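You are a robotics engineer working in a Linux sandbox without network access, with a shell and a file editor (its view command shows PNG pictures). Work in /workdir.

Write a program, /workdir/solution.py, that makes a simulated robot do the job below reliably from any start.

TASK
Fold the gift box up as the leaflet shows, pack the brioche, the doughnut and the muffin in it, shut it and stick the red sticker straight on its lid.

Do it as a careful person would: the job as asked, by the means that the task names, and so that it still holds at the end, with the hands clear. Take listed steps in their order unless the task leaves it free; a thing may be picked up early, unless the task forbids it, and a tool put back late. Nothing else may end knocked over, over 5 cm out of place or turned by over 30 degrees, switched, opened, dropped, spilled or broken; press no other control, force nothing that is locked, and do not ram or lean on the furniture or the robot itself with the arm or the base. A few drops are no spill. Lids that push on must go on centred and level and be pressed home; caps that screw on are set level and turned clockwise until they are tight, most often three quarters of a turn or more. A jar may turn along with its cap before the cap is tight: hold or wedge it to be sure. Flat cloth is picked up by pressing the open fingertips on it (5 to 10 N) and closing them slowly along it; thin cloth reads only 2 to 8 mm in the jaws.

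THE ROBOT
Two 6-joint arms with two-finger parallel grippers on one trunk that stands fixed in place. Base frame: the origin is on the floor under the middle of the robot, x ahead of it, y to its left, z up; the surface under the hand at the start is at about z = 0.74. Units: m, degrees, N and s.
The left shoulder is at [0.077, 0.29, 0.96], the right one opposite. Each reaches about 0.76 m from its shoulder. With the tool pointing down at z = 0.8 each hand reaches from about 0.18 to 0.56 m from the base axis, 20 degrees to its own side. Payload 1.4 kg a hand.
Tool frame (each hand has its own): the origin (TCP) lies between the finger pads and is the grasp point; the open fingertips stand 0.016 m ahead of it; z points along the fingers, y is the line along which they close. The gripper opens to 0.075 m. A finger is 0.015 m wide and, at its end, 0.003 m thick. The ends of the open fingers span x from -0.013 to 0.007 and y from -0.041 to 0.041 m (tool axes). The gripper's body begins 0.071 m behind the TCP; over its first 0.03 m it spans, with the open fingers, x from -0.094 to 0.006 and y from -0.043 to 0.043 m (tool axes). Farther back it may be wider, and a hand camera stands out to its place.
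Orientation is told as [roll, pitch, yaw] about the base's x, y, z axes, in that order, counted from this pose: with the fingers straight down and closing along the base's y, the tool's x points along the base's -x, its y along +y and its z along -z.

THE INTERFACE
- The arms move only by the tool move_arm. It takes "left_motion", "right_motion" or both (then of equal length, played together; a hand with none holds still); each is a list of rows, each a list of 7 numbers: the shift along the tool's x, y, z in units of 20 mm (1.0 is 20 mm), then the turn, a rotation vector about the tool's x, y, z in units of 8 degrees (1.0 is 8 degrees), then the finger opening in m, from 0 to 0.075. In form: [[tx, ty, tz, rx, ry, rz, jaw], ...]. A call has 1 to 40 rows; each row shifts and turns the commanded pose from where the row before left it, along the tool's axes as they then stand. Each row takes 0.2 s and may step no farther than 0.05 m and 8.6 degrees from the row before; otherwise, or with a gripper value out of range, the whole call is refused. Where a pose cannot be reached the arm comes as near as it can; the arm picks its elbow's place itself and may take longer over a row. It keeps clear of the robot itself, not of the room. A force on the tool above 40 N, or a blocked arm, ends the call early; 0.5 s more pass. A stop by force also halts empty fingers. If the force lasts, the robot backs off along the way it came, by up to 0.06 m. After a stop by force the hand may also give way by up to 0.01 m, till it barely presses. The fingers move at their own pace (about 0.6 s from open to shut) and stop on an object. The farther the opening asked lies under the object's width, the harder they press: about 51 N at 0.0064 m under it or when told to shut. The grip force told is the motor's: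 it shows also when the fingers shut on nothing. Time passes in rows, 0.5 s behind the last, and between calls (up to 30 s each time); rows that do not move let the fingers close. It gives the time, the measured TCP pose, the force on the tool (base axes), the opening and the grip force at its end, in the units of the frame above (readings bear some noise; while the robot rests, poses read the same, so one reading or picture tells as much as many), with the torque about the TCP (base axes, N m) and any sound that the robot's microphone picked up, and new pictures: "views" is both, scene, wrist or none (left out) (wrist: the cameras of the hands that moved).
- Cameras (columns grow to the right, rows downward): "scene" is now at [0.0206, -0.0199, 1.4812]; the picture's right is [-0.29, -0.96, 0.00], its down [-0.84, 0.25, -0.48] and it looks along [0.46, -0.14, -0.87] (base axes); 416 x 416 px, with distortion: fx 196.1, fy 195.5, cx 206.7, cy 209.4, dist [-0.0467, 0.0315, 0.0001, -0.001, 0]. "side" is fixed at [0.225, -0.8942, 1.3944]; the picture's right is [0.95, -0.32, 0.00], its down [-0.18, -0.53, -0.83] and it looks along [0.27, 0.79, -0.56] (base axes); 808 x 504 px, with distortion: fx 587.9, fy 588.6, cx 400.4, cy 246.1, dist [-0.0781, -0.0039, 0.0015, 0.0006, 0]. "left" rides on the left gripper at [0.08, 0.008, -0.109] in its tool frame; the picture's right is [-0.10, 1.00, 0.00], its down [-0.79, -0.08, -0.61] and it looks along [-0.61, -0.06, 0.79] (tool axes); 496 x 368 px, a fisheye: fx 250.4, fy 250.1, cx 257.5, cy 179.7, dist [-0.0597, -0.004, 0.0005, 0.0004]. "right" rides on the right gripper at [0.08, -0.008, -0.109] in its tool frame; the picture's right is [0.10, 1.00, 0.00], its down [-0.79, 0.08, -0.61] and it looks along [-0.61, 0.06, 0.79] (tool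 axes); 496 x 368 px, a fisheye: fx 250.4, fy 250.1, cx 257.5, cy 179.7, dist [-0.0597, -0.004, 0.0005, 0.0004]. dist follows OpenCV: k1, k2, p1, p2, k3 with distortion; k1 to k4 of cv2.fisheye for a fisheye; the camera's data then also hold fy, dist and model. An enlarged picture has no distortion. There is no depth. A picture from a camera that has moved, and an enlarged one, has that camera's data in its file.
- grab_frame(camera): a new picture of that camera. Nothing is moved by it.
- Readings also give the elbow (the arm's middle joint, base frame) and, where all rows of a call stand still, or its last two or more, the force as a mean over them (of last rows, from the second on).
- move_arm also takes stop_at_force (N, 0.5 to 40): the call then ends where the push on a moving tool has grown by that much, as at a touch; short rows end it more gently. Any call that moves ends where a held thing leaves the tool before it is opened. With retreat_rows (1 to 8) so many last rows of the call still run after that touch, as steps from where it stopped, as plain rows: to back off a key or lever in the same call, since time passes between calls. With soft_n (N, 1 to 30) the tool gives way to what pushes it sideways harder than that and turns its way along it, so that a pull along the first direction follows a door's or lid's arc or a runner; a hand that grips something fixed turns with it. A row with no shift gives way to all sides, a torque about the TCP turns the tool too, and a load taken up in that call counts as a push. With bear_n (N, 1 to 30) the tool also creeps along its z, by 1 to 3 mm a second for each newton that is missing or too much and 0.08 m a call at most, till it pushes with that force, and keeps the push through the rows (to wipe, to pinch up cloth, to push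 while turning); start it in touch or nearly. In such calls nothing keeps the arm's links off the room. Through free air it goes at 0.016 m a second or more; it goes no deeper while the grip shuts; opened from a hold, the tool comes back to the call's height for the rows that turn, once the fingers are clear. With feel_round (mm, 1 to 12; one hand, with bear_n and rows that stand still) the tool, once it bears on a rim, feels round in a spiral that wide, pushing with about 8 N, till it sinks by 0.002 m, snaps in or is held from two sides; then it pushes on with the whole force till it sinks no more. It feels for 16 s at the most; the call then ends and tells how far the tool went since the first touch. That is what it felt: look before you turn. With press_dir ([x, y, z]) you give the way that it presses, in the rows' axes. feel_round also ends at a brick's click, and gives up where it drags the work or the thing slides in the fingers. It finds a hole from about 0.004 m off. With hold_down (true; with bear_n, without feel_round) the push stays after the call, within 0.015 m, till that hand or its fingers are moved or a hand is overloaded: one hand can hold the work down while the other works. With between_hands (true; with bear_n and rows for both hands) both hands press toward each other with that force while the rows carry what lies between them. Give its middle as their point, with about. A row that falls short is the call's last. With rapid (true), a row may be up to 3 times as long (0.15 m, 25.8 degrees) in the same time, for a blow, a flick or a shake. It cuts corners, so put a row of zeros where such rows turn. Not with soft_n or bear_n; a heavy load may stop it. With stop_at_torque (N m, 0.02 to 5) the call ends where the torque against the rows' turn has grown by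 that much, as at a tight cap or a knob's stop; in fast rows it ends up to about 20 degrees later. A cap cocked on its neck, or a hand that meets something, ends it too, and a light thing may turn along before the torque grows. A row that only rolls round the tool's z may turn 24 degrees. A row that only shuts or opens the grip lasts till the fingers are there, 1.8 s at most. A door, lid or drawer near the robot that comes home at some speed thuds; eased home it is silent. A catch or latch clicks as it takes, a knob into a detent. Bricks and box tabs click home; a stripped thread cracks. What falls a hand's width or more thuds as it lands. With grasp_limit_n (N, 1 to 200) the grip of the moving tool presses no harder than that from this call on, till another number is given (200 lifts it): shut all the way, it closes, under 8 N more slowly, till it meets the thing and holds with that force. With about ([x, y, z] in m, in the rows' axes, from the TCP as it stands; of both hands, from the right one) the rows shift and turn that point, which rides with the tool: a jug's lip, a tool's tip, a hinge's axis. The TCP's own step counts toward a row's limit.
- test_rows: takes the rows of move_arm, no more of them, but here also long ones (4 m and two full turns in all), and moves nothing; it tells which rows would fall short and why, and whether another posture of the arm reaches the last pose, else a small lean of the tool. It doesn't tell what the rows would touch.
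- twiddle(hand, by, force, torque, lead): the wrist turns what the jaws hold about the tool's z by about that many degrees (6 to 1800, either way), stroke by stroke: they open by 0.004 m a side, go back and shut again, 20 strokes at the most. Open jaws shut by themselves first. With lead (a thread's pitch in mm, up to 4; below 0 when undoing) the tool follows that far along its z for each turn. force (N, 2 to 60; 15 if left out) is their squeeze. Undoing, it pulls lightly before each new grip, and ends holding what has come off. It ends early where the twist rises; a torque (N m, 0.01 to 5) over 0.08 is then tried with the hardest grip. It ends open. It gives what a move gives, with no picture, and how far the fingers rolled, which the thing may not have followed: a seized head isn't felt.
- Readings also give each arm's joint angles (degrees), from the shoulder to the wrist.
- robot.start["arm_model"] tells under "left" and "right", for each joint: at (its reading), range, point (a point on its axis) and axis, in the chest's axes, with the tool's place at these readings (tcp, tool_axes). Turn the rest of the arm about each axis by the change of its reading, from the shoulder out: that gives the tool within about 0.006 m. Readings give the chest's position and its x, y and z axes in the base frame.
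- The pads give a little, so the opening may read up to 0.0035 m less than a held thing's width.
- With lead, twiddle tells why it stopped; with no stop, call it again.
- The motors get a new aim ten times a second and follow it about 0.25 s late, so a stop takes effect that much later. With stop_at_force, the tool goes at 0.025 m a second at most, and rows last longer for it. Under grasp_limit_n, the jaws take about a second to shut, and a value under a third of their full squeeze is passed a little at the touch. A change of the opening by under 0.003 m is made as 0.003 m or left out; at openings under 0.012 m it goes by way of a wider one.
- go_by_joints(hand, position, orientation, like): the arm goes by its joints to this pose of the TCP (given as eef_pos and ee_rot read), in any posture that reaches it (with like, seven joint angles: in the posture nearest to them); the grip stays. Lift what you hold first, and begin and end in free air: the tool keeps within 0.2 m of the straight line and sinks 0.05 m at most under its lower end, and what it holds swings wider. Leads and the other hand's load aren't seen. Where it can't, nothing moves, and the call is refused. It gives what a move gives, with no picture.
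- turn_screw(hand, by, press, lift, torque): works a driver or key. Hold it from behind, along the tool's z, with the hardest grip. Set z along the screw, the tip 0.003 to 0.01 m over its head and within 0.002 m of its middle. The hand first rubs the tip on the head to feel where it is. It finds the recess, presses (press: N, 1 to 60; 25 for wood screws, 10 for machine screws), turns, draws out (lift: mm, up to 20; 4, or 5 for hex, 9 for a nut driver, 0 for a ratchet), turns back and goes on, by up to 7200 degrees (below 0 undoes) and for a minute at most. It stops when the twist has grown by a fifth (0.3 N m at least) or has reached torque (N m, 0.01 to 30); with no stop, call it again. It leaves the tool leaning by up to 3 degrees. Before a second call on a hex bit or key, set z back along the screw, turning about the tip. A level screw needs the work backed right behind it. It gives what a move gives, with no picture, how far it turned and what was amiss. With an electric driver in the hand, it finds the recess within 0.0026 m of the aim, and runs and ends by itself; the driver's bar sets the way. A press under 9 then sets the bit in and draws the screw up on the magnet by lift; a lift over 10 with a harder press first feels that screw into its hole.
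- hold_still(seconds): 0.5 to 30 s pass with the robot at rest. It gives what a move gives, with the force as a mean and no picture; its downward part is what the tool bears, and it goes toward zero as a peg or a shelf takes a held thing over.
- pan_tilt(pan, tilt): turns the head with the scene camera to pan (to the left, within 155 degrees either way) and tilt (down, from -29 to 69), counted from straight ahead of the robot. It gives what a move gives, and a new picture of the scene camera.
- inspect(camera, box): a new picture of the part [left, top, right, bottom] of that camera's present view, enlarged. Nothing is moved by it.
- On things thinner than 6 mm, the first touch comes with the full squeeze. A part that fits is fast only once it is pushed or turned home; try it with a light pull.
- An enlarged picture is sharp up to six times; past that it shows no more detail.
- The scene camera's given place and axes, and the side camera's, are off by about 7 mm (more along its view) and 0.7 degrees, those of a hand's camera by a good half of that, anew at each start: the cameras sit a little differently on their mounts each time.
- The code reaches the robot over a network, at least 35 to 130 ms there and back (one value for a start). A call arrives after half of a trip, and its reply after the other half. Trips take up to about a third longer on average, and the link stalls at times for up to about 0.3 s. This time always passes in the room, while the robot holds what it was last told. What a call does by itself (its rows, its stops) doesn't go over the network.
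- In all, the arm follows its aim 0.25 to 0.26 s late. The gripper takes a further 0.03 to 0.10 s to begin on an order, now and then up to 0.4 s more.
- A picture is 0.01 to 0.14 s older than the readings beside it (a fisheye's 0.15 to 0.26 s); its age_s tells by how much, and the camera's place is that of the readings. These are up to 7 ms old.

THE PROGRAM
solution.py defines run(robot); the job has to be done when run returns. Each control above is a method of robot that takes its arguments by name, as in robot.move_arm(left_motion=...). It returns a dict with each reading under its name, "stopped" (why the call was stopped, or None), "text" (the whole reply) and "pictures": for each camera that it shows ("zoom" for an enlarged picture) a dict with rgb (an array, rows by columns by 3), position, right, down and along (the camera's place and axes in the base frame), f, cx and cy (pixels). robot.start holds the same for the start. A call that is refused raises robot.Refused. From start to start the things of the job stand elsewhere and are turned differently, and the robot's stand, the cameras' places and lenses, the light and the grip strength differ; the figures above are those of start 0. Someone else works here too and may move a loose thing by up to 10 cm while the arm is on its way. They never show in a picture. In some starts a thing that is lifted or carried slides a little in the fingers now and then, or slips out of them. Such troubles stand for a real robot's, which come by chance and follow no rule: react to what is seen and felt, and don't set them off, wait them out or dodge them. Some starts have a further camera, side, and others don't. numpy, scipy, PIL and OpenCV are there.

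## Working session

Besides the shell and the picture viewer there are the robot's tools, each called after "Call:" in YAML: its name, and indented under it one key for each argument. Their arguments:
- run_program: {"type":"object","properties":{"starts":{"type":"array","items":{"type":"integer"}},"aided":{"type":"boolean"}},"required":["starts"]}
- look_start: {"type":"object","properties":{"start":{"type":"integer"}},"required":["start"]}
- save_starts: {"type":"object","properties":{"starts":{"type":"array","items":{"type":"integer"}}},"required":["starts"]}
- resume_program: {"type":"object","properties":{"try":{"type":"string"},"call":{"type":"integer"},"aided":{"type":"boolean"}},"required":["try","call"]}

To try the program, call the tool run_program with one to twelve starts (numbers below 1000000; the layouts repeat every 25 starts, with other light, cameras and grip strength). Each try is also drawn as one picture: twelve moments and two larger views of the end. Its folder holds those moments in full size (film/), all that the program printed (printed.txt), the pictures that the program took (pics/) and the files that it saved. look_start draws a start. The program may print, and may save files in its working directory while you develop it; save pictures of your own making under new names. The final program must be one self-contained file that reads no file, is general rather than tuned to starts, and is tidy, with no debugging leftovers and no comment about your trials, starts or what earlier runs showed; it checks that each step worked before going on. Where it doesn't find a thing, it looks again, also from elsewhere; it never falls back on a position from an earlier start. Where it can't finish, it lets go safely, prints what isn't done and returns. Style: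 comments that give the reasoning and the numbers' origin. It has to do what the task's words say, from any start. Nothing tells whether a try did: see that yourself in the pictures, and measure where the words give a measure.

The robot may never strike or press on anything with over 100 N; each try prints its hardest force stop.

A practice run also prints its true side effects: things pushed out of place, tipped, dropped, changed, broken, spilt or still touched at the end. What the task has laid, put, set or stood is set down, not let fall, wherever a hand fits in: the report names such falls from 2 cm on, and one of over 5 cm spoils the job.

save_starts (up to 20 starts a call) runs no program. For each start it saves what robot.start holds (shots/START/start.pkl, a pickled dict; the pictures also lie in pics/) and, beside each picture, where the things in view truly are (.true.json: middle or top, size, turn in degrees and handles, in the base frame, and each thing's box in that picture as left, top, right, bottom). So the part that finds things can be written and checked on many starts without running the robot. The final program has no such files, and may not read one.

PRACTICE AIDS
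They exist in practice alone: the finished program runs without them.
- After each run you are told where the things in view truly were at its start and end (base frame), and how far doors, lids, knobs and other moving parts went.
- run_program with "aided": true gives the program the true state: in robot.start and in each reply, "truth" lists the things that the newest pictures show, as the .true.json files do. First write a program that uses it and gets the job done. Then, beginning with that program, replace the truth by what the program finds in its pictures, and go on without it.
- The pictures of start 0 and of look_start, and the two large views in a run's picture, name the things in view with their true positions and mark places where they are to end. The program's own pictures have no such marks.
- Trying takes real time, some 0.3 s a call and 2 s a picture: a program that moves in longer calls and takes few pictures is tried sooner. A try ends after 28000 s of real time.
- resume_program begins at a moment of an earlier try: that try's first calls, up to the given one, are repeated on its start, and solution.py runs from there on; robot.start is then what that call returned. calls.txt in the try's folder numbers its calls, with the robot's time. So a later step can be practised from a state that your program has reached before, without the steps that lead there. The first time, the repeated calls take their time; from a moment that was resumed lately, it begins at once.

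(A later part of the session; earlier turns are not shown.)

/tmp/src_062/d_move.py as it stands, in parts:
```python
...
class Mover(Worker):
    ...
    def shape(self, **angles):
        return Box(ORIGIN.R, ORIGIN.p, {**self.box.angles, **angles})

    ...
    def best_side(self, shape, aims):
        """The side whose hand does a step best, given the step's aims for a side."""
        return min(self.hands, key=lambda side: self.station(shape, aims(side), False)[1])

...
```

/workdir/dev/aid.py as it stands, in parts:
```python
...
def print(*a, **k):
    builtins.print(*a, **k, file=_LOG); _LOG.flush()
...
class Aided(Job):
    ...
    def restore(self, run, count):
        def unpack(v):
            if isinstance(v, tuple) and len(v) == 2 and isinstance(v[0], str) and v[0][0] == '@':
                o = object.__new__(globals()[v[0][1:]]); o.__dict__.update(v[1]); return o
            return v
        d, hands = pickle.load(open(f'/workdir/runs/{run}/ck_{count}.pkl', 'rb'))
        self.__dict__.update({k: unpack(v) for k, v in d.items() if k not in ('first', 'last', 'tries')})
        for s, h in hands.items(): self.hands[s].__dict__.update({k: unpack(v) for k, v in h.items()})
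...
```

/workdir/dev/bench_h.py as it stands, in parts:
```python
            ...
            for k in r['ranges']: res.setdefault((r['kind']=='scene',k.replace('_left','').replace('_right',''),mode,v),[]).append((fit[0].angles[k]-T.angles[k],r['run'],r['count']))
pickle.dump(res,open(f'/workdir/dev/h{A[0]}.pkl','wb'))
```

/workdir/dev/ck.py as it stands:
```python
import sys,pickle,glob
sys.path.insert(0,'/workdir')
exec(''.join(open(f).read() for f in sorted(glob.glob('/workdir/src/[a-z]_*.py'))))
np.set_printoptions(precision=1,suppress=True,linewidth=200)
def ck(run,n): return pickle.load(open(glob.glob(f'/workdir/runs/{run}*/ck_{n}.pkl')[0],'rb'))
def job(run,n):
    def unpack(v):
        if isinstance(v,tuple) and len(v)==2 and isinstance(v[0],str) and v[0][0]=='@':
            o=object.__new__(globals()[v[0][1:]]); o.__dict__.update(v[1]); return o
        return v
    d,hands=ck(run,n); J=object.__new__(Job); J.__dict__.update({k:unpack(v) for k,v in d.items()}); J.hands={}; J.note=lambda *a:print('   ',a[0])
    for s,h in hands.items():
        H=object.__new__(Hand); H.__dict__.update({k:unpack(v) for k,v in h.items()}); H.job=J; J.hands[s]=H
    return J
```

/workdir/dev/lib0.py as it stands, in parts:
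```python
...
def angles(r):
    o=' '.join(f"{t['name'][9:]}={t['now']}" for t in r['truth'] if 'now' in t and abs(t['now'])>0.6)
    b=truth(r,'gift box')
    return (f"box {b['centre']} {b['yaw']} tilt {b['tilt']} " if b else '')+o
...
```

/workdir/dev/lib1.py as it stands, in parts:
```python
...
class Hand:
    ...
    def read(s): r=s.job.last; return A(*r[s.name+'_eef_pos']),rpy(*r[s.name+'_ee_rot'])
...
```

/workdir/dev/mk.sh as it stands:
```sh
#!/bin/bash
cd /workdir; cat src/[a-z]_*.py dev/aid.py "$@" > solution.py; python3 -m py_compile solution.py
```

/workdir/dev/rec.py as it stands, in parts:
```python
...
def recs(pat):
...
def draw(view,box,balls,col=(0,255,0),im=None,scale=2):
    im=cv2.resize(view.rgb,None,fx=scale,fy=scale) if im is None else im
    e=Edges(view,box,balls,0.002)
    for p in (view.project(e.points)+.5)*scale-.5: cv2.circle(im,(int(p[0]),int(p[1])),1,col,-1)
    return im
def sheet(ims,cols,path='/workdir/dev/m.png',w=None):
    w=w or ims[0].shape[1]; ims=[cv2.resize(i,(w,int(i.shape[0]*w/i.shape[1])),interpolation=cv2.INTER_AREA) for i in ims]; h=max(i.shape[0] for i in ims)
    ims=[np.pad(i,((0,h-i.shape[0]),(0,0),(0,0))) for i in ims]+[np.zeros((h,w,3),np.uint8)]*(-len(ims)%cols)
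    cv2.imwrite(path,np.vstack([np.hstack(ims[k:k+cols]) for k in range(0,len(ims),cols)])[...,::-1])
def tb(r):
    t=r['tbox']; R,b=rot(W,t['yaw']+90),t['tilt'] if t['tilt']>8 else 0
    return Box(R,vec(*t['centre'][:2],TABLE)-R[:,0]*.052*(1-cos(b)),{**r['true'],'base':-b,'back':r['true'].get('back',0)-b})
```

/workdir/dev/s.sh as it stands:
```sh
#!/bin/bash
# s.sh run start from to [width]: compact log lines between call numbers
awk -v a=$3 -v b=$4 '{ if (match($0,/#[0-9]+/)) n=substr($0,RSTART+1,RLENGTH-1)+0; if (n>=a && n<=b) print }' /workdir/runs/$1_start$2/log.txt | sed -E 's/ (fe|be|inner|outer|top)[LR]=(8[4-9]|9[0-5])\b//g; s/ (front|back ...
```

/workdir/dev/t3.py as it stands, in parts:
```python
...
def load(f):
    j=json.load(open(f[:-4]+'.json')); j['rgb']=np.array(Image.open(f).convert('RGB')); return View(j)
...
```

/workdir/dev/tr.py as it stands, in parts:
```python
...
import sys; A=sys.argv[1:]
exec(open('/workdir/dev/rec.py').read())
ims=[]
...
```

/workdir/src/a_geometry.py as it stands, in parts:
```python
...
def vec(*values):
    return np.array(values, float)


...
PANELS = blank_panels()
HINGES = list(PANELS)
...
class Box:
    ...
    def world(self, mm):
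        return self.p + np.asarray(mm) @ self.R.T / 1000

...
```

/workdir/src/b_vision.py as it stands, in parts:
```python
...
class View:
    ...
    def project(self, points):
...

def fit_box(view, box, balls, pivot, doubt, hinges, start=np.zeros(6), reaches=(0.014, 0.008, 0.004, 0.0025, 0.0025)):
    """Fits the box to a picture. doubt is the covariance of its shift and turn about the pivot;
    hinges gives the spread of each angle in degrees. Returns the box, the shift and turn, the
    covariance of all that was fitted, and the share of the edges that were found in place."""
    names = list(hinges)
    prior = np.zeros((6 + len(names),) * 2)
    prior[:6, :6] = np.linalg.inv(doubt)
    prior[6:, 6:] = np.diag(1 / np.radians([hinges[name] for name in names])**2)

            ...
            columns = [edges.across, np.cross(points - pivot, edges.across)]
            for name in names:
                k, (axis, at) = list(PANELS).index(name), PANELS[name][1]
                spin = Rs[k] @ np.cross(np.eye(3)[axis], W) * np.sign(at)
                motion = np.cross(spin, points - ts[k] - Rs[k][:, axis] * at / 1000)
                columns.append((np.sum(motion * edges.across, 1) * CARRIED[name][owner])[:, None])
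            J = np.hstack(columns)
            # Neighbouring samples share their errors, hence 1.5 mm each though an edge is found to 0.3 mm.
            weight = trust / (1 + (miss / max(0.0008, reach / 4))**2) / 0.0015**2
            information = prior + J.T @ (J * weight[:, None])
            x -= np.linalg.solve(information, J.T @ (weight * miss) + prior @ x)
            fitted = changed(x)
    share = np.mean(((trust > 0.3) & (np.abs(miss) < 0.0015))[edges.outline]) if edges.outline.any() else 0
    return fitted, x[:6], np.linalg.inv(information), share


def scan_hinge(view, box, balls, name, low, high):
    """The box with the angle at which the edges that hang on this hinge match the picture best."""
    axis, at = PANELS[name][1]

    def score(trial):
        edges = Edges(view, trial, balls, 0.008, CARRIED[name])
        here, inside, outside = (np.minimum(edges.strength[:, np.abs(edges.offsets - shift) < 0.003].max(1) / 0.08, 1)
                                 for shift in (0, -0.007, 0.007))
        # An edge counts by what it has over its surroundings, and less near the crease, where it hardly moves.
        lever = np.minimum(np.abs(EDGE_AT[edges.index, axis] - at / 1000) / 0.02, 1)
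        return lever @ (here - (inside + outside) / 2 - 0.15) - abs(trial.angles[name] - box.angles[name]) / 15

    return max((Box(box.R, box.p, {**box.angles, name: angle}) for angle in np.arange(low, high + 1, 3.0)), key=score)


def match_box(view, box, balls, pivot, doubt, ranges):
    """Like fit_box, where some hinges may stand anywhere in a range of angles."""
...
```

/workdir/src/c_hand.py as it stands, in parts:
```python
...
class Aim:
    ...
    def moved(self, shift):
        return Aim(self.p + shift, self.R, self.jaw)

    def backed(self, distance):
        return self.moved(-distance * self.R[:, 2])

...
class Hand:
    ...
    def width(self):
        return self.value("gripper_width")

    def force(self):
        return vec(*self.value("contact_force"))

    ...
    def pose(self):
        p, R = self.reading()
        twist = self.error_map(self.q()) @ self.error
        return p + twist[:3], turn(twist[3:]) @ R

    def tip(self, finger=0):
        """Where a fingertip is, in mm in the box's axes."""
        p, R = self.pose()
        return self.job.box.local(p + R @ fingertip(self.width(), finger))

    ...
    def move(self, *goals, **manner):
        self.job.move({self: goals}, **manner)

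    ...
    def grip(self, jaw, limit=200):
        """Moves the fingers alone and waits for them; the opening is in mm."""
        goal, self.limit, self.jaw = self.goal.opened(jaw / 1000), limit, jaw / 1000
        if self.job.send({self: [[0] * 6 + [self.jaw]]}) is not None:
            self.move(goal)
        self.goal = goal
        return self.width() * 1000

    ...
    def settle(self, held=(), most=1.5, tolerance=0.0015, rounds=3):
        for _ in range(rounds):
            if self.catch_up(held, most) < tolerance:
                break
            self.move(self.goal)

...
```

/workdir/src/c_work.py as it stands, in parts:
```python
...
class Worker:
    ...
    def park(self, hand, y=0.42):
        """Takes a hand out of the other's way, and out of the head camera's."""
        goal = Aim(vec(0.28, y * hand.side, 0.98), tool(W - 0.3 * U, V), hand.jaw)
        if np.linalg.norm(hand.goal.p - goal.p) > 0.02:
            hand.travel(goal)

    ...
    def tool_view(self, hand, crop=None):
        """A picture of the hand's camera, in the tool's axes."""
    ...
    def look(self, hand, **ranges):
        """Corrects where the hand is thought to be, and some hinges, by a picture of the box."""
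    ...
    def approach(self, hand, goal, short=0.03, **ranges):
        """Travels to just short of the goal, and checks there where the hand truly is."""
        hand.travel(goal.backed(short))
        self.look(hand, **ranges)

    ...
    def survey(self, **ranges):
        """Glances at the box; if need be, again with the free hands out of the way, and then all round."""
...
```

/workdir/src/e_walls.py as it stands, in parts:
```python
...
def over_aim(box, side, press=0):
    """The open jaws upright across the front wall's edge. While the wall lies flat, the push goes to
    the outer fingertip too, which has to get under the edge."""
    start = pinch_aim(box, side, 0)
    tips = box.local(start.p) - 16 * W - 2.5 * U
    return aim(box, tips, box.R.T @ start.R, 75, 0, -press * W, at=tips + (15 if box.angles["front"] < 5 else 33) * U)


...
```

View /workdir/dev/m.png

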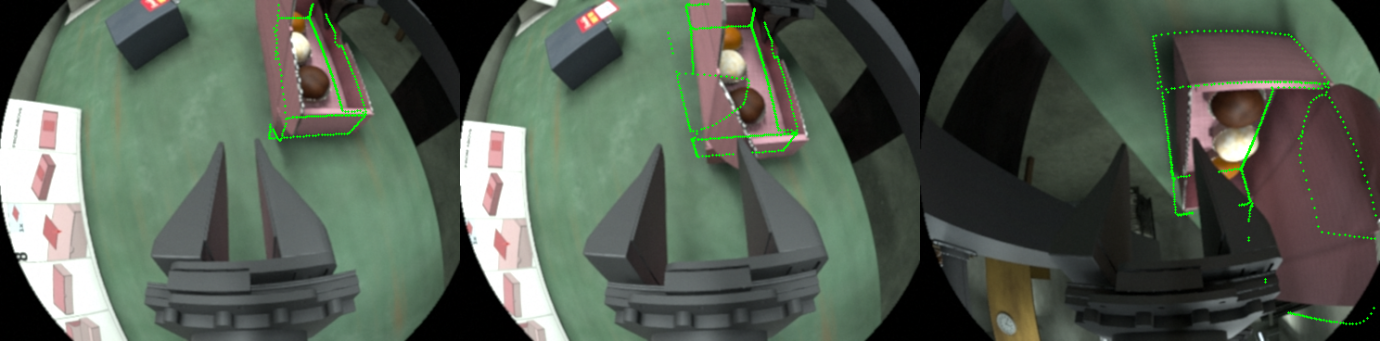

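```bash
cd /workdir && sed -n 184,185p src/a_geometry.py; python3 - <<'EOF'
exec(open('/workdir/dev/ck.py').read())
print(PANELS['wing_left'][2])
J=job('069_start14',436); print({k:round(v) for k,v in J.box.angles.items() if k in('lid','back','front')})
EOF
cat > dev/bench_f.py <<'EOF'
"""fit quality against the weight of inner edges"""
import sys,inspect; A=sys.argv[1:]
exec(open('/workdir/dev/rec.py').read())
src=open('/workdir/src/b_vision.py').read(); src=src[src.index('def fit_box'):src.index('def scan_hinge')]
V_={}
for name,w in (('1','1'),('.4','.4'),('.15','.15'),('c','min(1,(0.0025/reach)**2*.5)')):
    g=dict(globals()); exec(src.replace('weight = trust /',f'weight = np.where(edges.outline,1,{w}) * trust /'),g); V_[name]=g['fit_box']
rs=[r for r in recs('069') if r['kind'] in('scene','left','right') and r['tbox']]
res=[]
for r in rs[int(A[0])::4]:
    T=tb(r); b=r['box']
    if np.linalg.norm(T.p-b.p)>.04 or max(abs(T.angles[k]-b.angles[k]) for k in HINGES if k not in r['ranges'])>30: continue
    piv,d=(b.p,np.diag(vec(0.012,0.012,0.001,0.004,0.004,0.06)**2)) if r['kind']=='scene' else (r['tcp'],np.diag(np.r_[[.007]*3,[.02]*3]**2))
    o={}
    for v,f in V_.items():
        fit_box=f; fit=match_box(r['view'],b,r['balls'],piv,d,r['ranges']); o[v]=(fit[3],(fit[0].p-T.p)*1000,[fit[0].angles[k]-T.angles[k] for k in r['ranges']],np.sqrt(np.diag(fit[2]))[:6],fit[1])
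    res.append((r['run'],r['count'],r['kind']=='scene',o))
pickle.dump(res,open(f'/workdir/dev/h{A[0]}.pkl','wb'))
EOF
cat > dev/bench_fp.py <<'EOF'
import pickle,numpy as np
R=sum([pickle.load(open(f'/workdir/dev/h{k}.pkl','rb')) for k in (0,1)],[])
for head in (True,False):
    rs=[r for r in R if r[2]==head]
    for v in rs[0][3]:
        s=np.array([r[3][v][0] for r in rs]); a=np.abs(sum([r[3][v][2] for r in rs],[])); x=''
        if head:
            e=np.concatenate([np.linalg.norm((d:=np.array([r[3][v][1][:2] for r in rs if r[0]==run]))-np.median(d,0),axis=1) for run in {r[0] for r in rs}]); x=f'pos {e.mean():.2f} >3:{(e>3).sum()} sdfail {sum((r[3][v][3][[0,1,5]]>(.0012,.0012,.008)).any() for r in rs)}'
        else: x=f'twist {np.mean([np.linalg.norm(r[3][v][4][:3]) for r in rs])*1000:.2f} >12:{sum(np.linalg.norm(r[3][v][4][:3])>.012 for r in rs)}'
        print(head,v,len(rs),f'share {s.mean():.3f} <.65:{(s<.65).sum()} <.4:{(s<.4).sum()} ang {a.mean():.2f} >6:{(a>6).sum()}/{len(a)}',x)
EOF
export OMP_NUM_THREADS=1 OPENBLAS_NUM_THREADS=1; (timeout 550 python3 dev/bench_f.py 0 & timeout 550 python3 dev/bench_f.py 1; wait); python3 dev/bench_fp.py
```

```text
    panels = {
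        "base": (None, (0, 52), whole([(-52, 115.7), (52, 115.7)])),
[(110.3, 107.7), (111.3, 116.3), (114.5, 123.3), (120, 131), (130.5, 141), (140.2, 148.2), (153.5, 155.8), (187.8, 155.8), (205.3, 107.7)]
{'front': 87, 'back': 88, 'lid': 3}
True 1 158 share 0.828 <.65:18 <.4:3 ang 6.49 >6:16/175 pos 1.15 >3:9 sdfail 0
True .4 158 share 0.866 <.65:12 <.4:2 ang 5.28 >6:15/175 pos 1.01 >3:5 sdfail 0
True .15 158 share 0.868 <.65:10 <.4:0 ang 5.52 >6:13/175 pos 0.85 >3:2 sdfail 0
True c 158 share 0.872 <.65:10 <.4:0 ang 5.02 >6:12/175 pos 0.97 >3:2 sdfail 0
False 1 148 share 0.816 <.65:6 <.4:0 ang 3.61 >6:6/45 twist 4.53 >12:6
False .4 148 share 0.816 <.65:7 <.4:1 ang 3.46 >6:3/45 twist 4.41 >12:6
False .15 148 share 0.829 <.65:3 <.4:0 ang 3.65 >6:4/45 twist 4.23 >12:5
False c 148 share 0.822 <.65:3 <.4:0 ang 3.43 >6:4/45 twist 4.32 >12:5
```

```bash
cd /workdir && dev/s.sh 069 23 14 161 130 | grep -v "^ at\|STEP" | head -48
```

```text
15 mount left [ 0.9 -0.2 1.6] [-0. 0. 0.] 
#16 look left share 0.88 d [-14 -1 1] [1 0 0] sd [0.9 1. 1. ] 
20 mount right [1.9 2. 4.9] [-0.2 0. 0.2] 
#21 look right share 0.86 d [-13 -13 -4] [-1 0 1] sd [0.9 0.8 1.3] 
#22 survey share 0.83 sd [0.4 0.2 1.4] moved [0 0 0] off[-15 -3] 0.2 front=-1(0)
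22 station [401.8 77. ] 145 cost 8.7 free 0.0 
31 taken muffin 0 err[1 2 -2] w=33.5 F[0 0 -1] box[0 0 1] -0 | muffin inhand[-5 -1 -1] onbox[71 -203 18] tNone 
39 put err[1 0 -2] w=33.5 F[1 1 0] box[0 0 1] -0 | muffin inhand[-6 -1 -2] onbox[-41 -378 17] tNone 
#49 doughnut score 0.82 off[6 -16]
52 taken doughnut -60 err[-1 -1 -1] w=32.2 F[0 1 1] box[0 0 1] -0 | doughn inhand[-8 16 1] onbox[151 -154 21] tNone 
59 put err[-1 -2 1] w=35.3 F[1 0 1] box[8 8 1] -3 | brioch inhand[36 -70 -3] onbox[225 -102 19] tNone 
71 taken brioche -60 err[0 0 -1] w=32.9 F[1 1 0] box[11 10 1] -4 | brioch inhand[-3 6 -1] onbox[226 -100 19] tNone 
79 put err[0 -1 0] w=32.9 F[1 0 0] box[87 -26 1] -5 | brioch inhand[-3 7 -2] onbox[226 -100 19] tNone 
#85 look left share 0.08 d [-14 -4 -7] [0 -1 2] sd [2.2 1.7 2.8] 
Trying to raise the front wall: the left camera does not find the box in its place.
#96 survey share 0.05 sd [ 3. 1.3 21.3] moved [7 10 0] off[54 -63] -0.8 front=-1(0)
#97 survey share 0.63 sd [0.6 0.4 1.5] moved [-62 67 1] off[-14 -5] 1.0 front=46(0)
98 station [339.7 146.9] 139 cost 8.2 free 0.0 
#100 doughnut score 1.00 off[15 6]
#102 doughnut score 1.00 off[20 8]
105 taken doughnut 30 err[1 0 -1] w=32.2 F[0 0 0] box[4 3 1] -1 | doughn inhand[-19 -10 0] onbox[149 -157 20] tNone 
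110 put err[-1 0 0] w=32.2 F[1 0 0] box[10 10 1] -4 | muffin inhand[113 1 -3] onbox[-77 -384 18] tNone 
121 taken brioche -60 err[0 2 0] w=34.1 F[0 0 2] box[13 12 1] -5 | brioch inhand[-2 6 -2] onbox[226 -100 19] tNone 
125 put err[0 0 3] w=34.1 F[-1 -1 1] box[-43 -56 1] -59 | brioch inhand[-5 5 -4] onbox[227 -102 20] tNone 
#131 look left share 0.11 d [-11 -11 7] [1 -2 3] sd [2.8 2.5 3. ] 
Trying to raise the front wall: the left camera does not find the box in its place.
#142 survey share 0.15 sd [0.7 0.6 2.8] moved [67 16 0] off[-15 -2] 58.4 front=0(0)
#143 survey share 0.15 sd [0.7 0.6 2.7] moved [67 17 0] off[-15 -1] 58.2 front=1(0)
144 station [342. 100.] 75 cost 5.6 free 4.6 
#146 doughnut score 0.48 off[8 -13]
#151 doughnut score 0.36 off[13 -19]
Trying to raise the front wall: the left camera does not find the doughnut.
== END #161 199s real 379s innerR=3 outerR=4 topR=3
```

```bash
cd /workdir && dev/s.sh 069 0 22 200 110 | grep -v "^ at\|STEP" | grep -v "rolled\|station\|spots" | head -34; dev/s.sh 069 10 425 440; dev/s.sh 069 9 22 70 120 | grep -v "taken\|put"; python3 - <<'EOF'
exec(open('/workdir/dev/rec.py').read())
rs=[r for r in recs('069_start23') if r['count'] in (146,151)]+[r for r in recs('069_start9') if r['kind']=='left' and 40<r['count']<62][-1:]
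print([(r['count'],r['kind']) for r in rs])
sheet([draw(r['view'],r['box'],r['balls'],scale=1) for r in rs],3,w=420)
EOF
```

```text
#22 survey share 0.96 sd [0.5 0.2 1.4] moved [0 0 0] off[1 -8] -0.6 front=0(0)
33 slid err[13 6 1] w=0.0 F[-1 -2 3] box[20 5 1] 9 
44 slope -2.0 
46 shut err[6 0 -2] w=33.7 F[2 1 24] box[-3 1 1] 0 
55 slope -1.3 
57 shut err[4 1 -1] w=38.4 F[1 0 24] box[-1 1 1] 0 
#66 !! ['stopped in row 3 (right hand): the force on the tool passed its limit at 40 N (the readings are from 
Trying to raise the front wall: an arm stopped: stopped in row 3 (right hand): the force on the tool passed it
84 slope -1.9 
86 shut err[3 0 -1] w=41.2 F[1 1 21] box[-3 1 1] 0 
97 slope -1.8 
99 shut err[6 2 -2] w=43.5 F[2 0 21] box[-3 1 1] 0 
108 slope -1.7 
110 shut err[5 0 -1] w=37.0 F[2 1 25] box[-3 1 1] 0 
125 taken muffin -15 err[0 -1 -2] w=33.0 F[-1 0 -1] box[0 0 1] 1 | muffin inhand[0 -1 -1] onbox[11 346 18] tNo
129 put err[-1 0 -2] w=32.9 F[0 0 0] box[0 0 1] 1 | muffin inhand[-2 -2 0] onbox[53 445 19] tNone 
142 taken doughnut -15 err[-1 0 -2] w=33.9 F[-1 0 1] box[0 0 1] 1 | doughn inhand[8 -2 -1] onbox[-73 319 18] t
148 put err[1 2 1] w=33.7 F[0 -1 1] box[0 0 1] 1 | doughn inhand[6 -2 -2] onbox[-20 416 20] tNone 
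161 taken brioche -30 err[0 0 0] w=32.8 F[0 1 0] box[0 0 1] 1 | brioch inhand[5 -8 -3] onbox[-157 284 18] tNon
169 put err[0 1 0] w=32.6 F[-1 0 1] box[0 0 1] 1 | brioch inhand[5 -10 -3] onbox[-215 328 18] tNone 
183 slid err[-6 3 0] w=0.0 F[3 -3 9] box[-3 -12 1] -9 
199 slid err[-1 3 0] w=0.0 F[2 -4 6] box[-5 -2 1] -3 
429 rest err[-2 -8 -4] w=25.8 F[1 1 -1] box[0 5 2] 0 t1 back=88
== #431 677s real 1192s STEP 4 pack the pastries try 0
#433 muffin score 0.74 off[-454 -230]
#433 doughnut score 0.41 off[-379 -22]
#433 brioche score 0.00 off[-176 -590]
#434 brioche score 0.00 off[-396 -810]
434 station [ 377.2 -114.6] -0 cost 1.0 free 1.0 
#440 !! ["stopped in row 12 (left hand): the arm was blocked (arm near the robot's body); the commanded pose is now the measured one"]
Trying to pack the pastries: an arm stopped: stopped in row 12 (left hand): the arm was blocked (arm near the robot's body); the commanded pose is now
 at send:1014 < move:987 < move:784 < travel:853 < take:1283 < pack:1901 < pack_pastries:1926
#22 survey share 0.92 sd [0.4 0.2 0.9] moved [0 0 0] off[-1 -7] -0.6 front=-1(0)
22 station [354. 80.] -53 cost 7.4 free 5.9 
#44 muffin score 0.57 off[-425 -57]
44 spots [[-79.0, 134.0], [165.0, -130.0]] 17 
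#46 look left share 0.30 d [3 -35 -19] [-2 2 0] sd [1.8 1.6 2.2] 
Trying to raise the front wall: the left camera does not find the box in its place.
 at look:1130 < approach:1139 < slide:1503 < slide_to:1518 < raise_front:1554 
== #56 63s real 103s STEP 1 raise the front wall try 1
#57 survey share 0.10 sd [1.1 0.7 3.5] moved [56 45 1] off[1 -68] 17.3 front=3(0)
#58 survey share 0.12 sd [1.4 0.8 3.3] moved [63 44 0] off[9 -69] 18.0 front=75(0)
59 station [366. 120.] -45 cost 8.6 free 7.9 
[(146, 'doughnut'), (151, 'doughnut'), (46, 'left')]
```

View /workdir/dev/m.png

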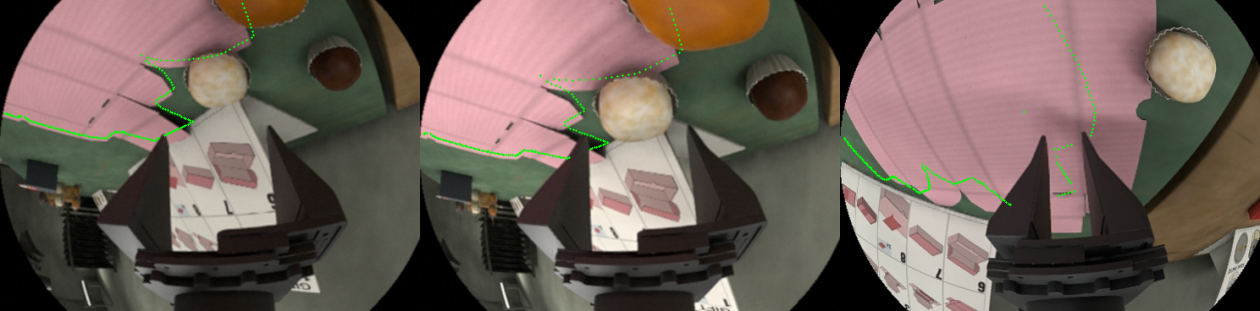

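```bash
cd /workdir && sed -n '/^def find_pastry/,/^def sticker_outline/p' src/b_vision.py | tail -9; dev/s.sh 069 9 23 45 | grep "taken\|put"; python3 - <<'EOF'
exec(open('/workdir/dev/rec.py').read())
ims=[]
for run,n in (('069_start10',433),('069_start9',44)):
    rs=[r for r in recs(run) if r['count']==n]; im=rs[0]['view'].rgb.copy(); J=job(run,max(int(re.findall(r'ck_(\d+)',f)[0]) for f in glob.glob(f'/workdir/runs/{run}/ck_*') if int(re.findall(r'ck_(\d+)',f)[0])<=n))
    for r in rs:
        cv2.circle(im,tuple(int(x) for x in r['view'].project(r['place'])),14,(255,0,0),2); print(r['kind'],r['place']*1000,np.round(vec(*J.things[r['kind']]['centre'])*1000))
    print(J.edge,J.left_edge,J.hands[1].goal.p*1000,J.hands[1].holding); ims.append(im)
sheet(ims,2,w=480)
EOF
```

```text
    for contour in cv2.findContours(red, cv2.RETR_EXTERNAL, cv2.CHAIN_APPROX_NONE)[0]:
        (column, row), sides, angle = cv2.minAreaRect(contour)
        yaw = (45 - angle) % 90 - 45
        found.append((np.abs(np.sort(sides) - (60, 70)).max(), Box(rot(W, yaw), points[round(row), round(column)])))
    miss, frame = min(found, key=lambda pair: pair[0], default=(99, None))
    return frame if miss < 12 else None


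def sticker_outline():
31 taken muffin -15 err[1 0 0] w=33.5 F[0 1 0] box[1 -1 1] 1 | muffin inhand[-15 0 -2] onbox[-88 153 19] tNone 
39 put err[0 1 2] w=33.5 F[0 -1 0] box[-46 110 1] -20 | muffin inhand[-15 -3 -4] onbox[-89 154 19] tNone 
muffin [200.1 129.3 764. ] [663. 363. 758.]
doughnut [151.2 341.2 764. ] [539. 367. 758.]
brioche [ 118. -225.  764.] [303. 369. 757.]
0.24800000000000005 0.405 [323.9 -59.1 781.6] True
brioche [342.6 335.6 764. ] [345. 345. 757.]
muffin [208.5 348.8 764. ] [634. 413. 759.]
doughnut [429.9 365.8 764. ] [433. 378. 758.]
0.03300000000000002 0.45 [648. 408. 761.] False
```

View /workdir/dev/m.png

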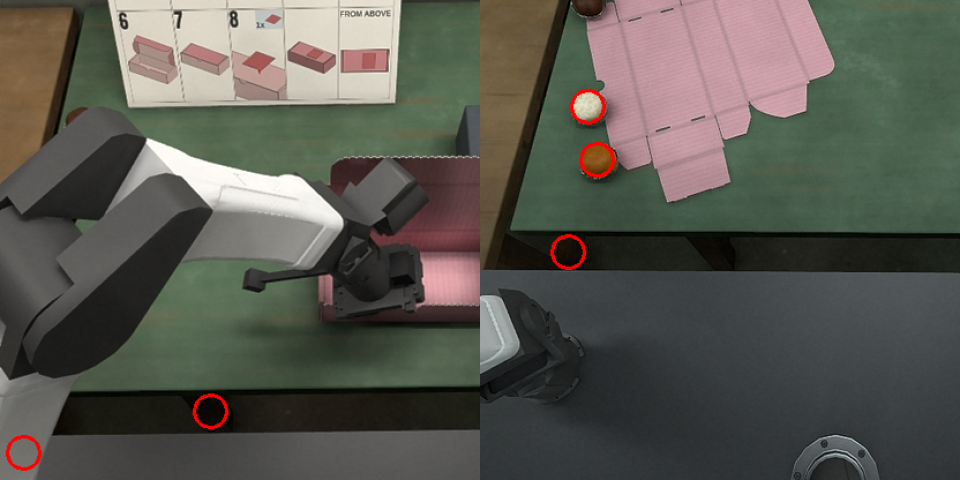

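```bash
cd /workdir && for s in 4 10 14 16 21 0 9; do echo -n "$s: "; awk '/STEP 2/{exit} /slope/{printf "[sl%s ", $4} / shut /{gsub("err","");printf "%s%s %s %s ", ($0~/front/?"":"flat"), $4,$6,$7} /rolled/{match($0,/front=[0-9]+/); printf "->%s| ", (RSTART?substr($0,RSTART+6,RLENGTH-6):0)}' runs/069_start$s/log.txt | sed 's/\[//g; s/\]//g; s/w=/w/g'; echo; done; sed -n '/^def map_table/,/^def map_clutter/p' src/b_vision.py; sed -n '/^def find_pastry/,/^def search_sticker/p' src/b_vision.py | sed -n '13,20p'; grep -h "edge 0" runs/069*/log.txt | cut -c1-60 | tr '\n' ';'
```

```text
4: sl-2.1 flat6 -2 w40.2 ->0| sl-2.9 flat15 -3 w14.8 ->0| sl-3.2 flat18 -4 w0.0 ->0| sl-0.3 flat2 -4 w68.2 ->6| sl-0.9 3 -4 w67.8 ->34| -2 -3 w58.8 ->47| 0 -1 w64.0 ->61| 
10: sl0.1 flat0 -4 w67.3 ->3| sl0.5 2 -5 w69.4 ->26| 1 -5 w67.3 ->46| 4 -2 w70.0 ->66| 8 -1 w50.0 ->124| 
14: sl-0.4 flat1 -1 w67.2 ->7| 2 -1 w66.6 ->39| -2 -6 w66.3 ->55| 11 0 w45.0 ->125| 
16: sl-0.6 flat0 -1 w67.9 ->0| sl-0.7 flat0 0 w67.9 ->27| -1 -1 w67.5 ->48| 0 1 w64.0 ->101| 
21: sl0.2 flat1 -6 w68.8 ->0| flat0 -3 w68.4 ->43| 0 -3 w65.9 ->59| 7 -1 w52.5 ->116| 
0: sl-2.0 flat6 -2 w33.7 ->0| sl-1.3 flat4 -1 w38.4 ->0| sl-1.9 flat3 -1 w41.2 ->0| sl-1.8 flat6 -2 w43.5 ->0| sl-1.7 flat5 -1 w37.0 ->0| sl-0.3 flat0 -3 w69.0 ->0| sl-0.2 flat0 -2 w69.7 ->0| sl-0.9 flat0 -3 w69.2 ->31| -1 -3 w68.3 ->50| 1 -3 w73.5 ->63| 
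9: sl-3.4 flat13 -3 w0.0 ->0| sl-2.6 flat14 -6 w0.0 ->0| sl-2.7 flat16 -7 w0.0 ->0| sl-1.5 flat10 -5 w5.0 ->0| sl0.3 flat2 -7 w72.8 ->0| sl-0.1 flat1 -4 w71.0 ->9| 2 -5 w71.0 ->44| -2 -8 w72.8 ->57| 
def map_table(view):
    """The green table's near and left edges, and points on the leaflets that stand on it."""
    points, rgb = view.plan(vec(0.55, -0.05, TABLE), 0.55, 0.005)
    r, g, b = np.moveaxis(rgb, -1, 0)
    green = is_green(rgb)
    level = np.median(g[green])
    green = cv2.morphologyEx((green & (g > 0.55 * level)).astype(np.uint8), cv2.MORPH_OPEN, np.ones((3, 3))) > 0
    # The table's front face is green too, and shows as 10 mm more of it.
    near, left = np.percentile(points[green, 0], 0.3) + 0.008, np.percentile(points[green, 1], 99.7)
    white = (np.minimum(r, b) > 0.68 * g) & (g > 0.88 * r) & (g > 1.45 * level)
    white = cv2.morphologyEx(white.astype(np.uint8), cv2.MORPH_CLOSE, np.ones((3, 3)))
    _, labels, stats, _ = cv2.connectedComponentsWithStats(white)
    paper = (labels > 0) & (stats[labels, 4] > 500) & (points[..., 0] > near + 0.2)
    columns = np.flatnonzero(paper.any(0))[::3]
    foot = points[paper.argmax(0)[columns], columns]
    # A leaflet leans back by half its height.
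    return near, left, (foot[:, None] + np.arange(0, 0.26, 0.02)[:, None] * vec(0.5, 0, 1)).reshape(-1, 3)


def map_clutter(sights, sticker, edge):
    place = points[20:-20, 20:-20][np.unravel_index(score.argmax(), score.shape)]
    for _ in range(2 * int(score.max() > 0)):
        place = points[mask & (np.linalg.norm(points - place, axis=-1) < 0.033)].mean(0)
    return place, score.max()


def map_table(view):
    """The green table's near and left edges, and points on the leaflets that stand on it."""
   edge 0.308(0.30) left 0.300(0.30) sticker off[-1 -8 1] 0;   edge 0.248(0.25) left 0.405(0.40) sticker off[-8 -2 1] 0;   edge 0.253(0.25) left 0.465(0.45) sticker off[-8 9 1] 0;   edge 0.248(0.25) left 0.465(0.45) sticker off[-12 8 0] -1;   edge 0.313(0.30) left 0.410(0.40) sticker off[9 2 1] 0;   edge 0.193(0.20) left 0.405(0.40) sticker off[-13 -3 0] 1;   edge 0.023(0.20) left 0.295(0.30) sticker off[-6 -11 1] -;   edge 0.033(0.25) left 0.450(0.45) sticker off[-3 -6 0] -1;
```

```bash
cd /workdir && ls runs/069_start9/ck_* | sed 's/.*ck_//; s/.pkl//' | sort -n | head -14 | tr '\n' ' '; dev/s.sh 069 9 59 135 100 | grep -v "taken\|put\|score" | head -12; grep -h mount runs/069_start{4,0,9}/log.txt | cut -c1-70
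```

```text
0 21 31 39 46 56 67 71 83 87 104 118 128 129 59 station [366. 120.] -45 cost 8.6 free 7.9 
91 spots [[-80.0, 130.0], [168.0, -133.0]] 15 
104 slid err[-5 6 -1] w=0.0 F[1 4 7] box[-10 32 1] -1 
106 station [378. 160.] -38 cost 4.8 free 4.6 
106 spots [[-1.0, 202.0], [166.0, -130.0]] 18 
118 slid err[-1 4 1] w=0.0 F[3 0 6] box[1 4 1] -2 
120 station [379.1 162.5] -40 cost 1.8 free 1.2 
126 slope -3.4 
128 shut err[13 -7 -3] w=0.0 F[2 -2 22] box[-5 0 1] 0 
129 rolled err[13 -7 -14] w=0.0 F[1 -3 18] box[-5 0 1] 0 
#15 15s mount left [ 1.7 -2.  -1.8] [-0.3  0.   0.4]  
#20 22s mount right [ 0.6  5.6 -2. ] [ 0.2  0.  -0.4]  
#15 17s mount left [ 0.3  1.5 -1.7] [ 0.  0. -0.]  
#20 25s mount right [ 4.6  1.2 -2.8] [-0.2  0.   0.3]  
#15 14s mount left [ 3.1 -3.1  5. ] [-0.3  0.   0.5]  
#20 21s mount right [ 4.  -2.3 -1.6] [-0.1  0.   0.2]  
```

```bash
cd /workdir && cat > dev/x1.py <<'EOF'
def experiment(j, L, R):
    j.restore('069_start9', 118)
    j.move({h: [h.goal.backed(0).moved(0.04 * W)] for h in (L, R)}, step=0.015); j.survey()
    hand = j.hands[j.best_side(j.shape(), lifting_aims)]; side = hand.side; j.park(j.hands[-side]); box = j.box
    def shot(tag):
        c, r = j.tool_view(hand).project(vec(0, 0, .016)); v = j.tool_view(hand, (c - 100, r - 50, c + 100, r + 40))
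        p, Rr = hand.pose(); v.move(*hand.mount).move(Rr, p); im = v.rgb.copy()
        for q in v.project(box.world([(-108.2, y, 1.5) for y in range(-100, 100, 4)])): cv2.circle(im, (int(q[0]), int(q[1])), 1, (0, 255, 0), -1)
        for k in (1, -1):
            q = v.project(p + Rr @ vec(0.0055, k * (hand.width() / 2 + 0.0015), 0.016)); cv2.circle(im, (int(q[0]), int(q[1])), 2, (255, 0, 0), -1)
        ims.append(im); print(tag, hand.name, 'inner', hand.tip(side), 'outer', hand.tip(-side), 'F', hand.force(), hand.q())
    ims = []; start = over_aim(box, side)
    j.approach(hand, start); hand.move(start.backed(0.008)); hand.settle(); j.look(hand); shot('above')
    hand.move(over_aim(box, side, 6), step=0.01); shot('6N')
    hand.move(over_aim(box, side, 24), step=0.01); shot('24N')
    hand.grip(66, 9); shot('66')
    print(np.degrees(hand.error[:6]), hand.error[6:9] * 1000, np.degrees(hand.error[9:]))
    cv2.imwrite('shots.png', np.vstack([np.hstack(ims[:2]), np.hstack(ims[2:])])[..., ::-1])
EOF
dev/mk.sh dev/x1.py
```

```text
(no output)
```

Call:
resume_program:
  try: "069_start9"
  call: 118
  aided: true

```text
start 9: the program ran to its end; ended at 170 s after 21 calls; force stops 0; side effects: gift box is still touched; picture: runs/071_start9/film.png
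truly, at the start (base frame, m): gift box middle [0.466, 0.171, 0.741], turned -139.0 degrees; brioche middle [0.345, 0.345, 0.757]; gift box inside top [0.468, 0.168, 0.742], turned -139.0 degrees; doughnut middle [0.436, 0.346, 0.758]; muffin middle [0.524, 0.338, 0.76]; red sticker middle [0.467, -0.347, 0.815], turned -61.0 degrees; gift box front wall middle [0.414, 0.231, 0.741], turned to 0.0 degrees (shut 90.0, open 0.0); gift box right front ear middle [0.311, 0.141, 0.741], turned to -0.0 degrees (shut 90.0, open 0.0); gift box left front ear middle [0.518, 0.319, 0.741], turned to 1.1 degrees (shut 90.0, open 0.0); label feeder middle [0.509, -0.324, 0.777], turned -61.0 degrees; cocoa bun packet middle [0.405, -0.59, 0.819], turned -90.0 degrees; gift box right outer wall middle [0.357, 0.077, 0.741], turned to 0.0 degrees (shut 90.0, open 0.0); gift box left outer wall middle [0.575, 0.265, 0.741], turned to 0.0 degrees (shut 90.0, open 0.0); green label clip middle [0.31, -0.645, 0.777], turned -90.0 degrees; sugared bun packet middle [0.495, -0.59, 0.819], turned -85.0 degrees; gift box right wall top middle [0.334, 0.057, 0.741], turned to 0.0 degrees (shut 90.0, open 0.0)
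truly, at the end (base frame, m): gift box middle [0.379, 0.169, 0.741], turned -130.0 degrees; brioche middle [0.424, 0.408, 0.757]; gift box inside top [0.382, 0.167, 0.742], turned -130.0 degrees; doughnut middle [0.268, 0.413, 0.758]; muffin middle [0.411, 0.342, 0.759]; red sticker middle [0.467, -0.347, 0.815], turned -61.0 degrees; gift box front wall middle [0.318, 0.22, 0.741], turned to 0.0 degrees (shut 90.0, open 0.0); gift box left front ear middle [0.406, 0.324, 0.741], turned to 1.0 degrees (shut 90.0, open 0.0); gift box left outer wall middle [0.471, 0.28, 0.741], turned to 0.0 degrees (shut 90.0, open 0.0); gift box back wall middle [0.44, 0.118, 0.741], turned to 0.0 degrees (shut 90.0, open 0.0); gift box left wall top middle [0.49, 0.303, 0.741], turned to -0.0 degrees (shut 90.0, open 0.0); gift box right front ear middle [0.232, 0.115, 0.741], turned to 1.0 degrees (shut 90.0, open 0.0); gift box left back ear middle [0.526, 0.224, 0.741], turned to 0.0 degrees (shut 90.0, open 0.0); gift box left inner wall middle [0.509, 0.326, 0.741], turned to 0.0 degrees (shut 90.0, open 0.0); gift box right outer wall middle [0.287, 0.059, 0.741], turned to 0.0 degrees (shut 90.0, open 0.0); gift box right wall top middle [0.267, 0.035, 0.741], turned to 0.4 degrees (shut 90.0, open 0.0)
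truly, parts that move: gift box front wall turns from 90 (shut) to 0 (open) degrees: 0 at the start, 0 to 0.1 on the way, 0 at the end; gift box right front ear turns from 90 (shut) to 0 (open) degrees: -0 at the start, -0 to 1 on the way, 1 at the end; gift box left front ear turns from 90 (shut) to 0 (open) degrees: 1.1 at the start, 0.2 to 3.8 on the way, 1 at the end; gift box right outer wall turns from 90 (shut) to 0 (open) degrees: 0 at the start, 0 to 0.6 on the way, 0 at the end; gift box left outer wall turns from 90 (shut) to 0 (open) degrees: 0 at the start, -0.3 to 0 on the way, 0 at the end; gift box right wall top turns from 90 (shut) to 0 (open) degrees: 0 at the start, 0 to 0.4 on the way, 0.4 at the end; gift box right inner wall turns from 90 (shut) to 0 (open) degrees: -0 at the start, -0 to 0.3 on the way, 0.3 at the end; gift box right back ear turns from 90 (shut) to 0 (open) degrees: 0 at the start, 0 to 1.4 on the way, 1.2 at the end
```

```bash
cd /workdir && cut -c1-170 runs/071_start9/log.txt; python3 -c "
import cv2; i=cv2.imread('runs/071_start9/shots.png'); cv2.imwrite('dev/m.png',cv2.resize(i,None,fx=1100/i.shape[1],fy=1100/i.shape[1],interpolation=cv2.INTER_AREA))"
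```

```text
above left inner [-38.7  32.8   7.6] outer [-113.7   32.9    7.1] F [1.  0.6 0.2] [  18.2   22.4  133.4   25.9   88.4 -109.7]
6N left inner [-43.1  29.9   0.5] outer [-118.1   30.4    1.6] F [-1.5  0.3  6. ] [  18.1   23.8  133.3   26.3   88.  -110.1]
24N left inner [-45.8  27.7  -1.1] outer [-120.5   28.1    0.9] F [-3.1  1.2 24.7] [  18.2   24.   133.2   26.9   87.8 -110. ]
66 left inner [-47.2  27.3  -0.9] outer [-112.3   27.7   -0.1] F [-1.3  0.7 20.5] [  18.3   24.1  133.2   26.1   87.4 -110. ]
[ 0.6  0.1 -0.3 -0.3  1.4 -1.8] [-4.5 -9.3 -1.6] [-0.4 -1.5  0.3]
== END #139 170s real 29s 
```

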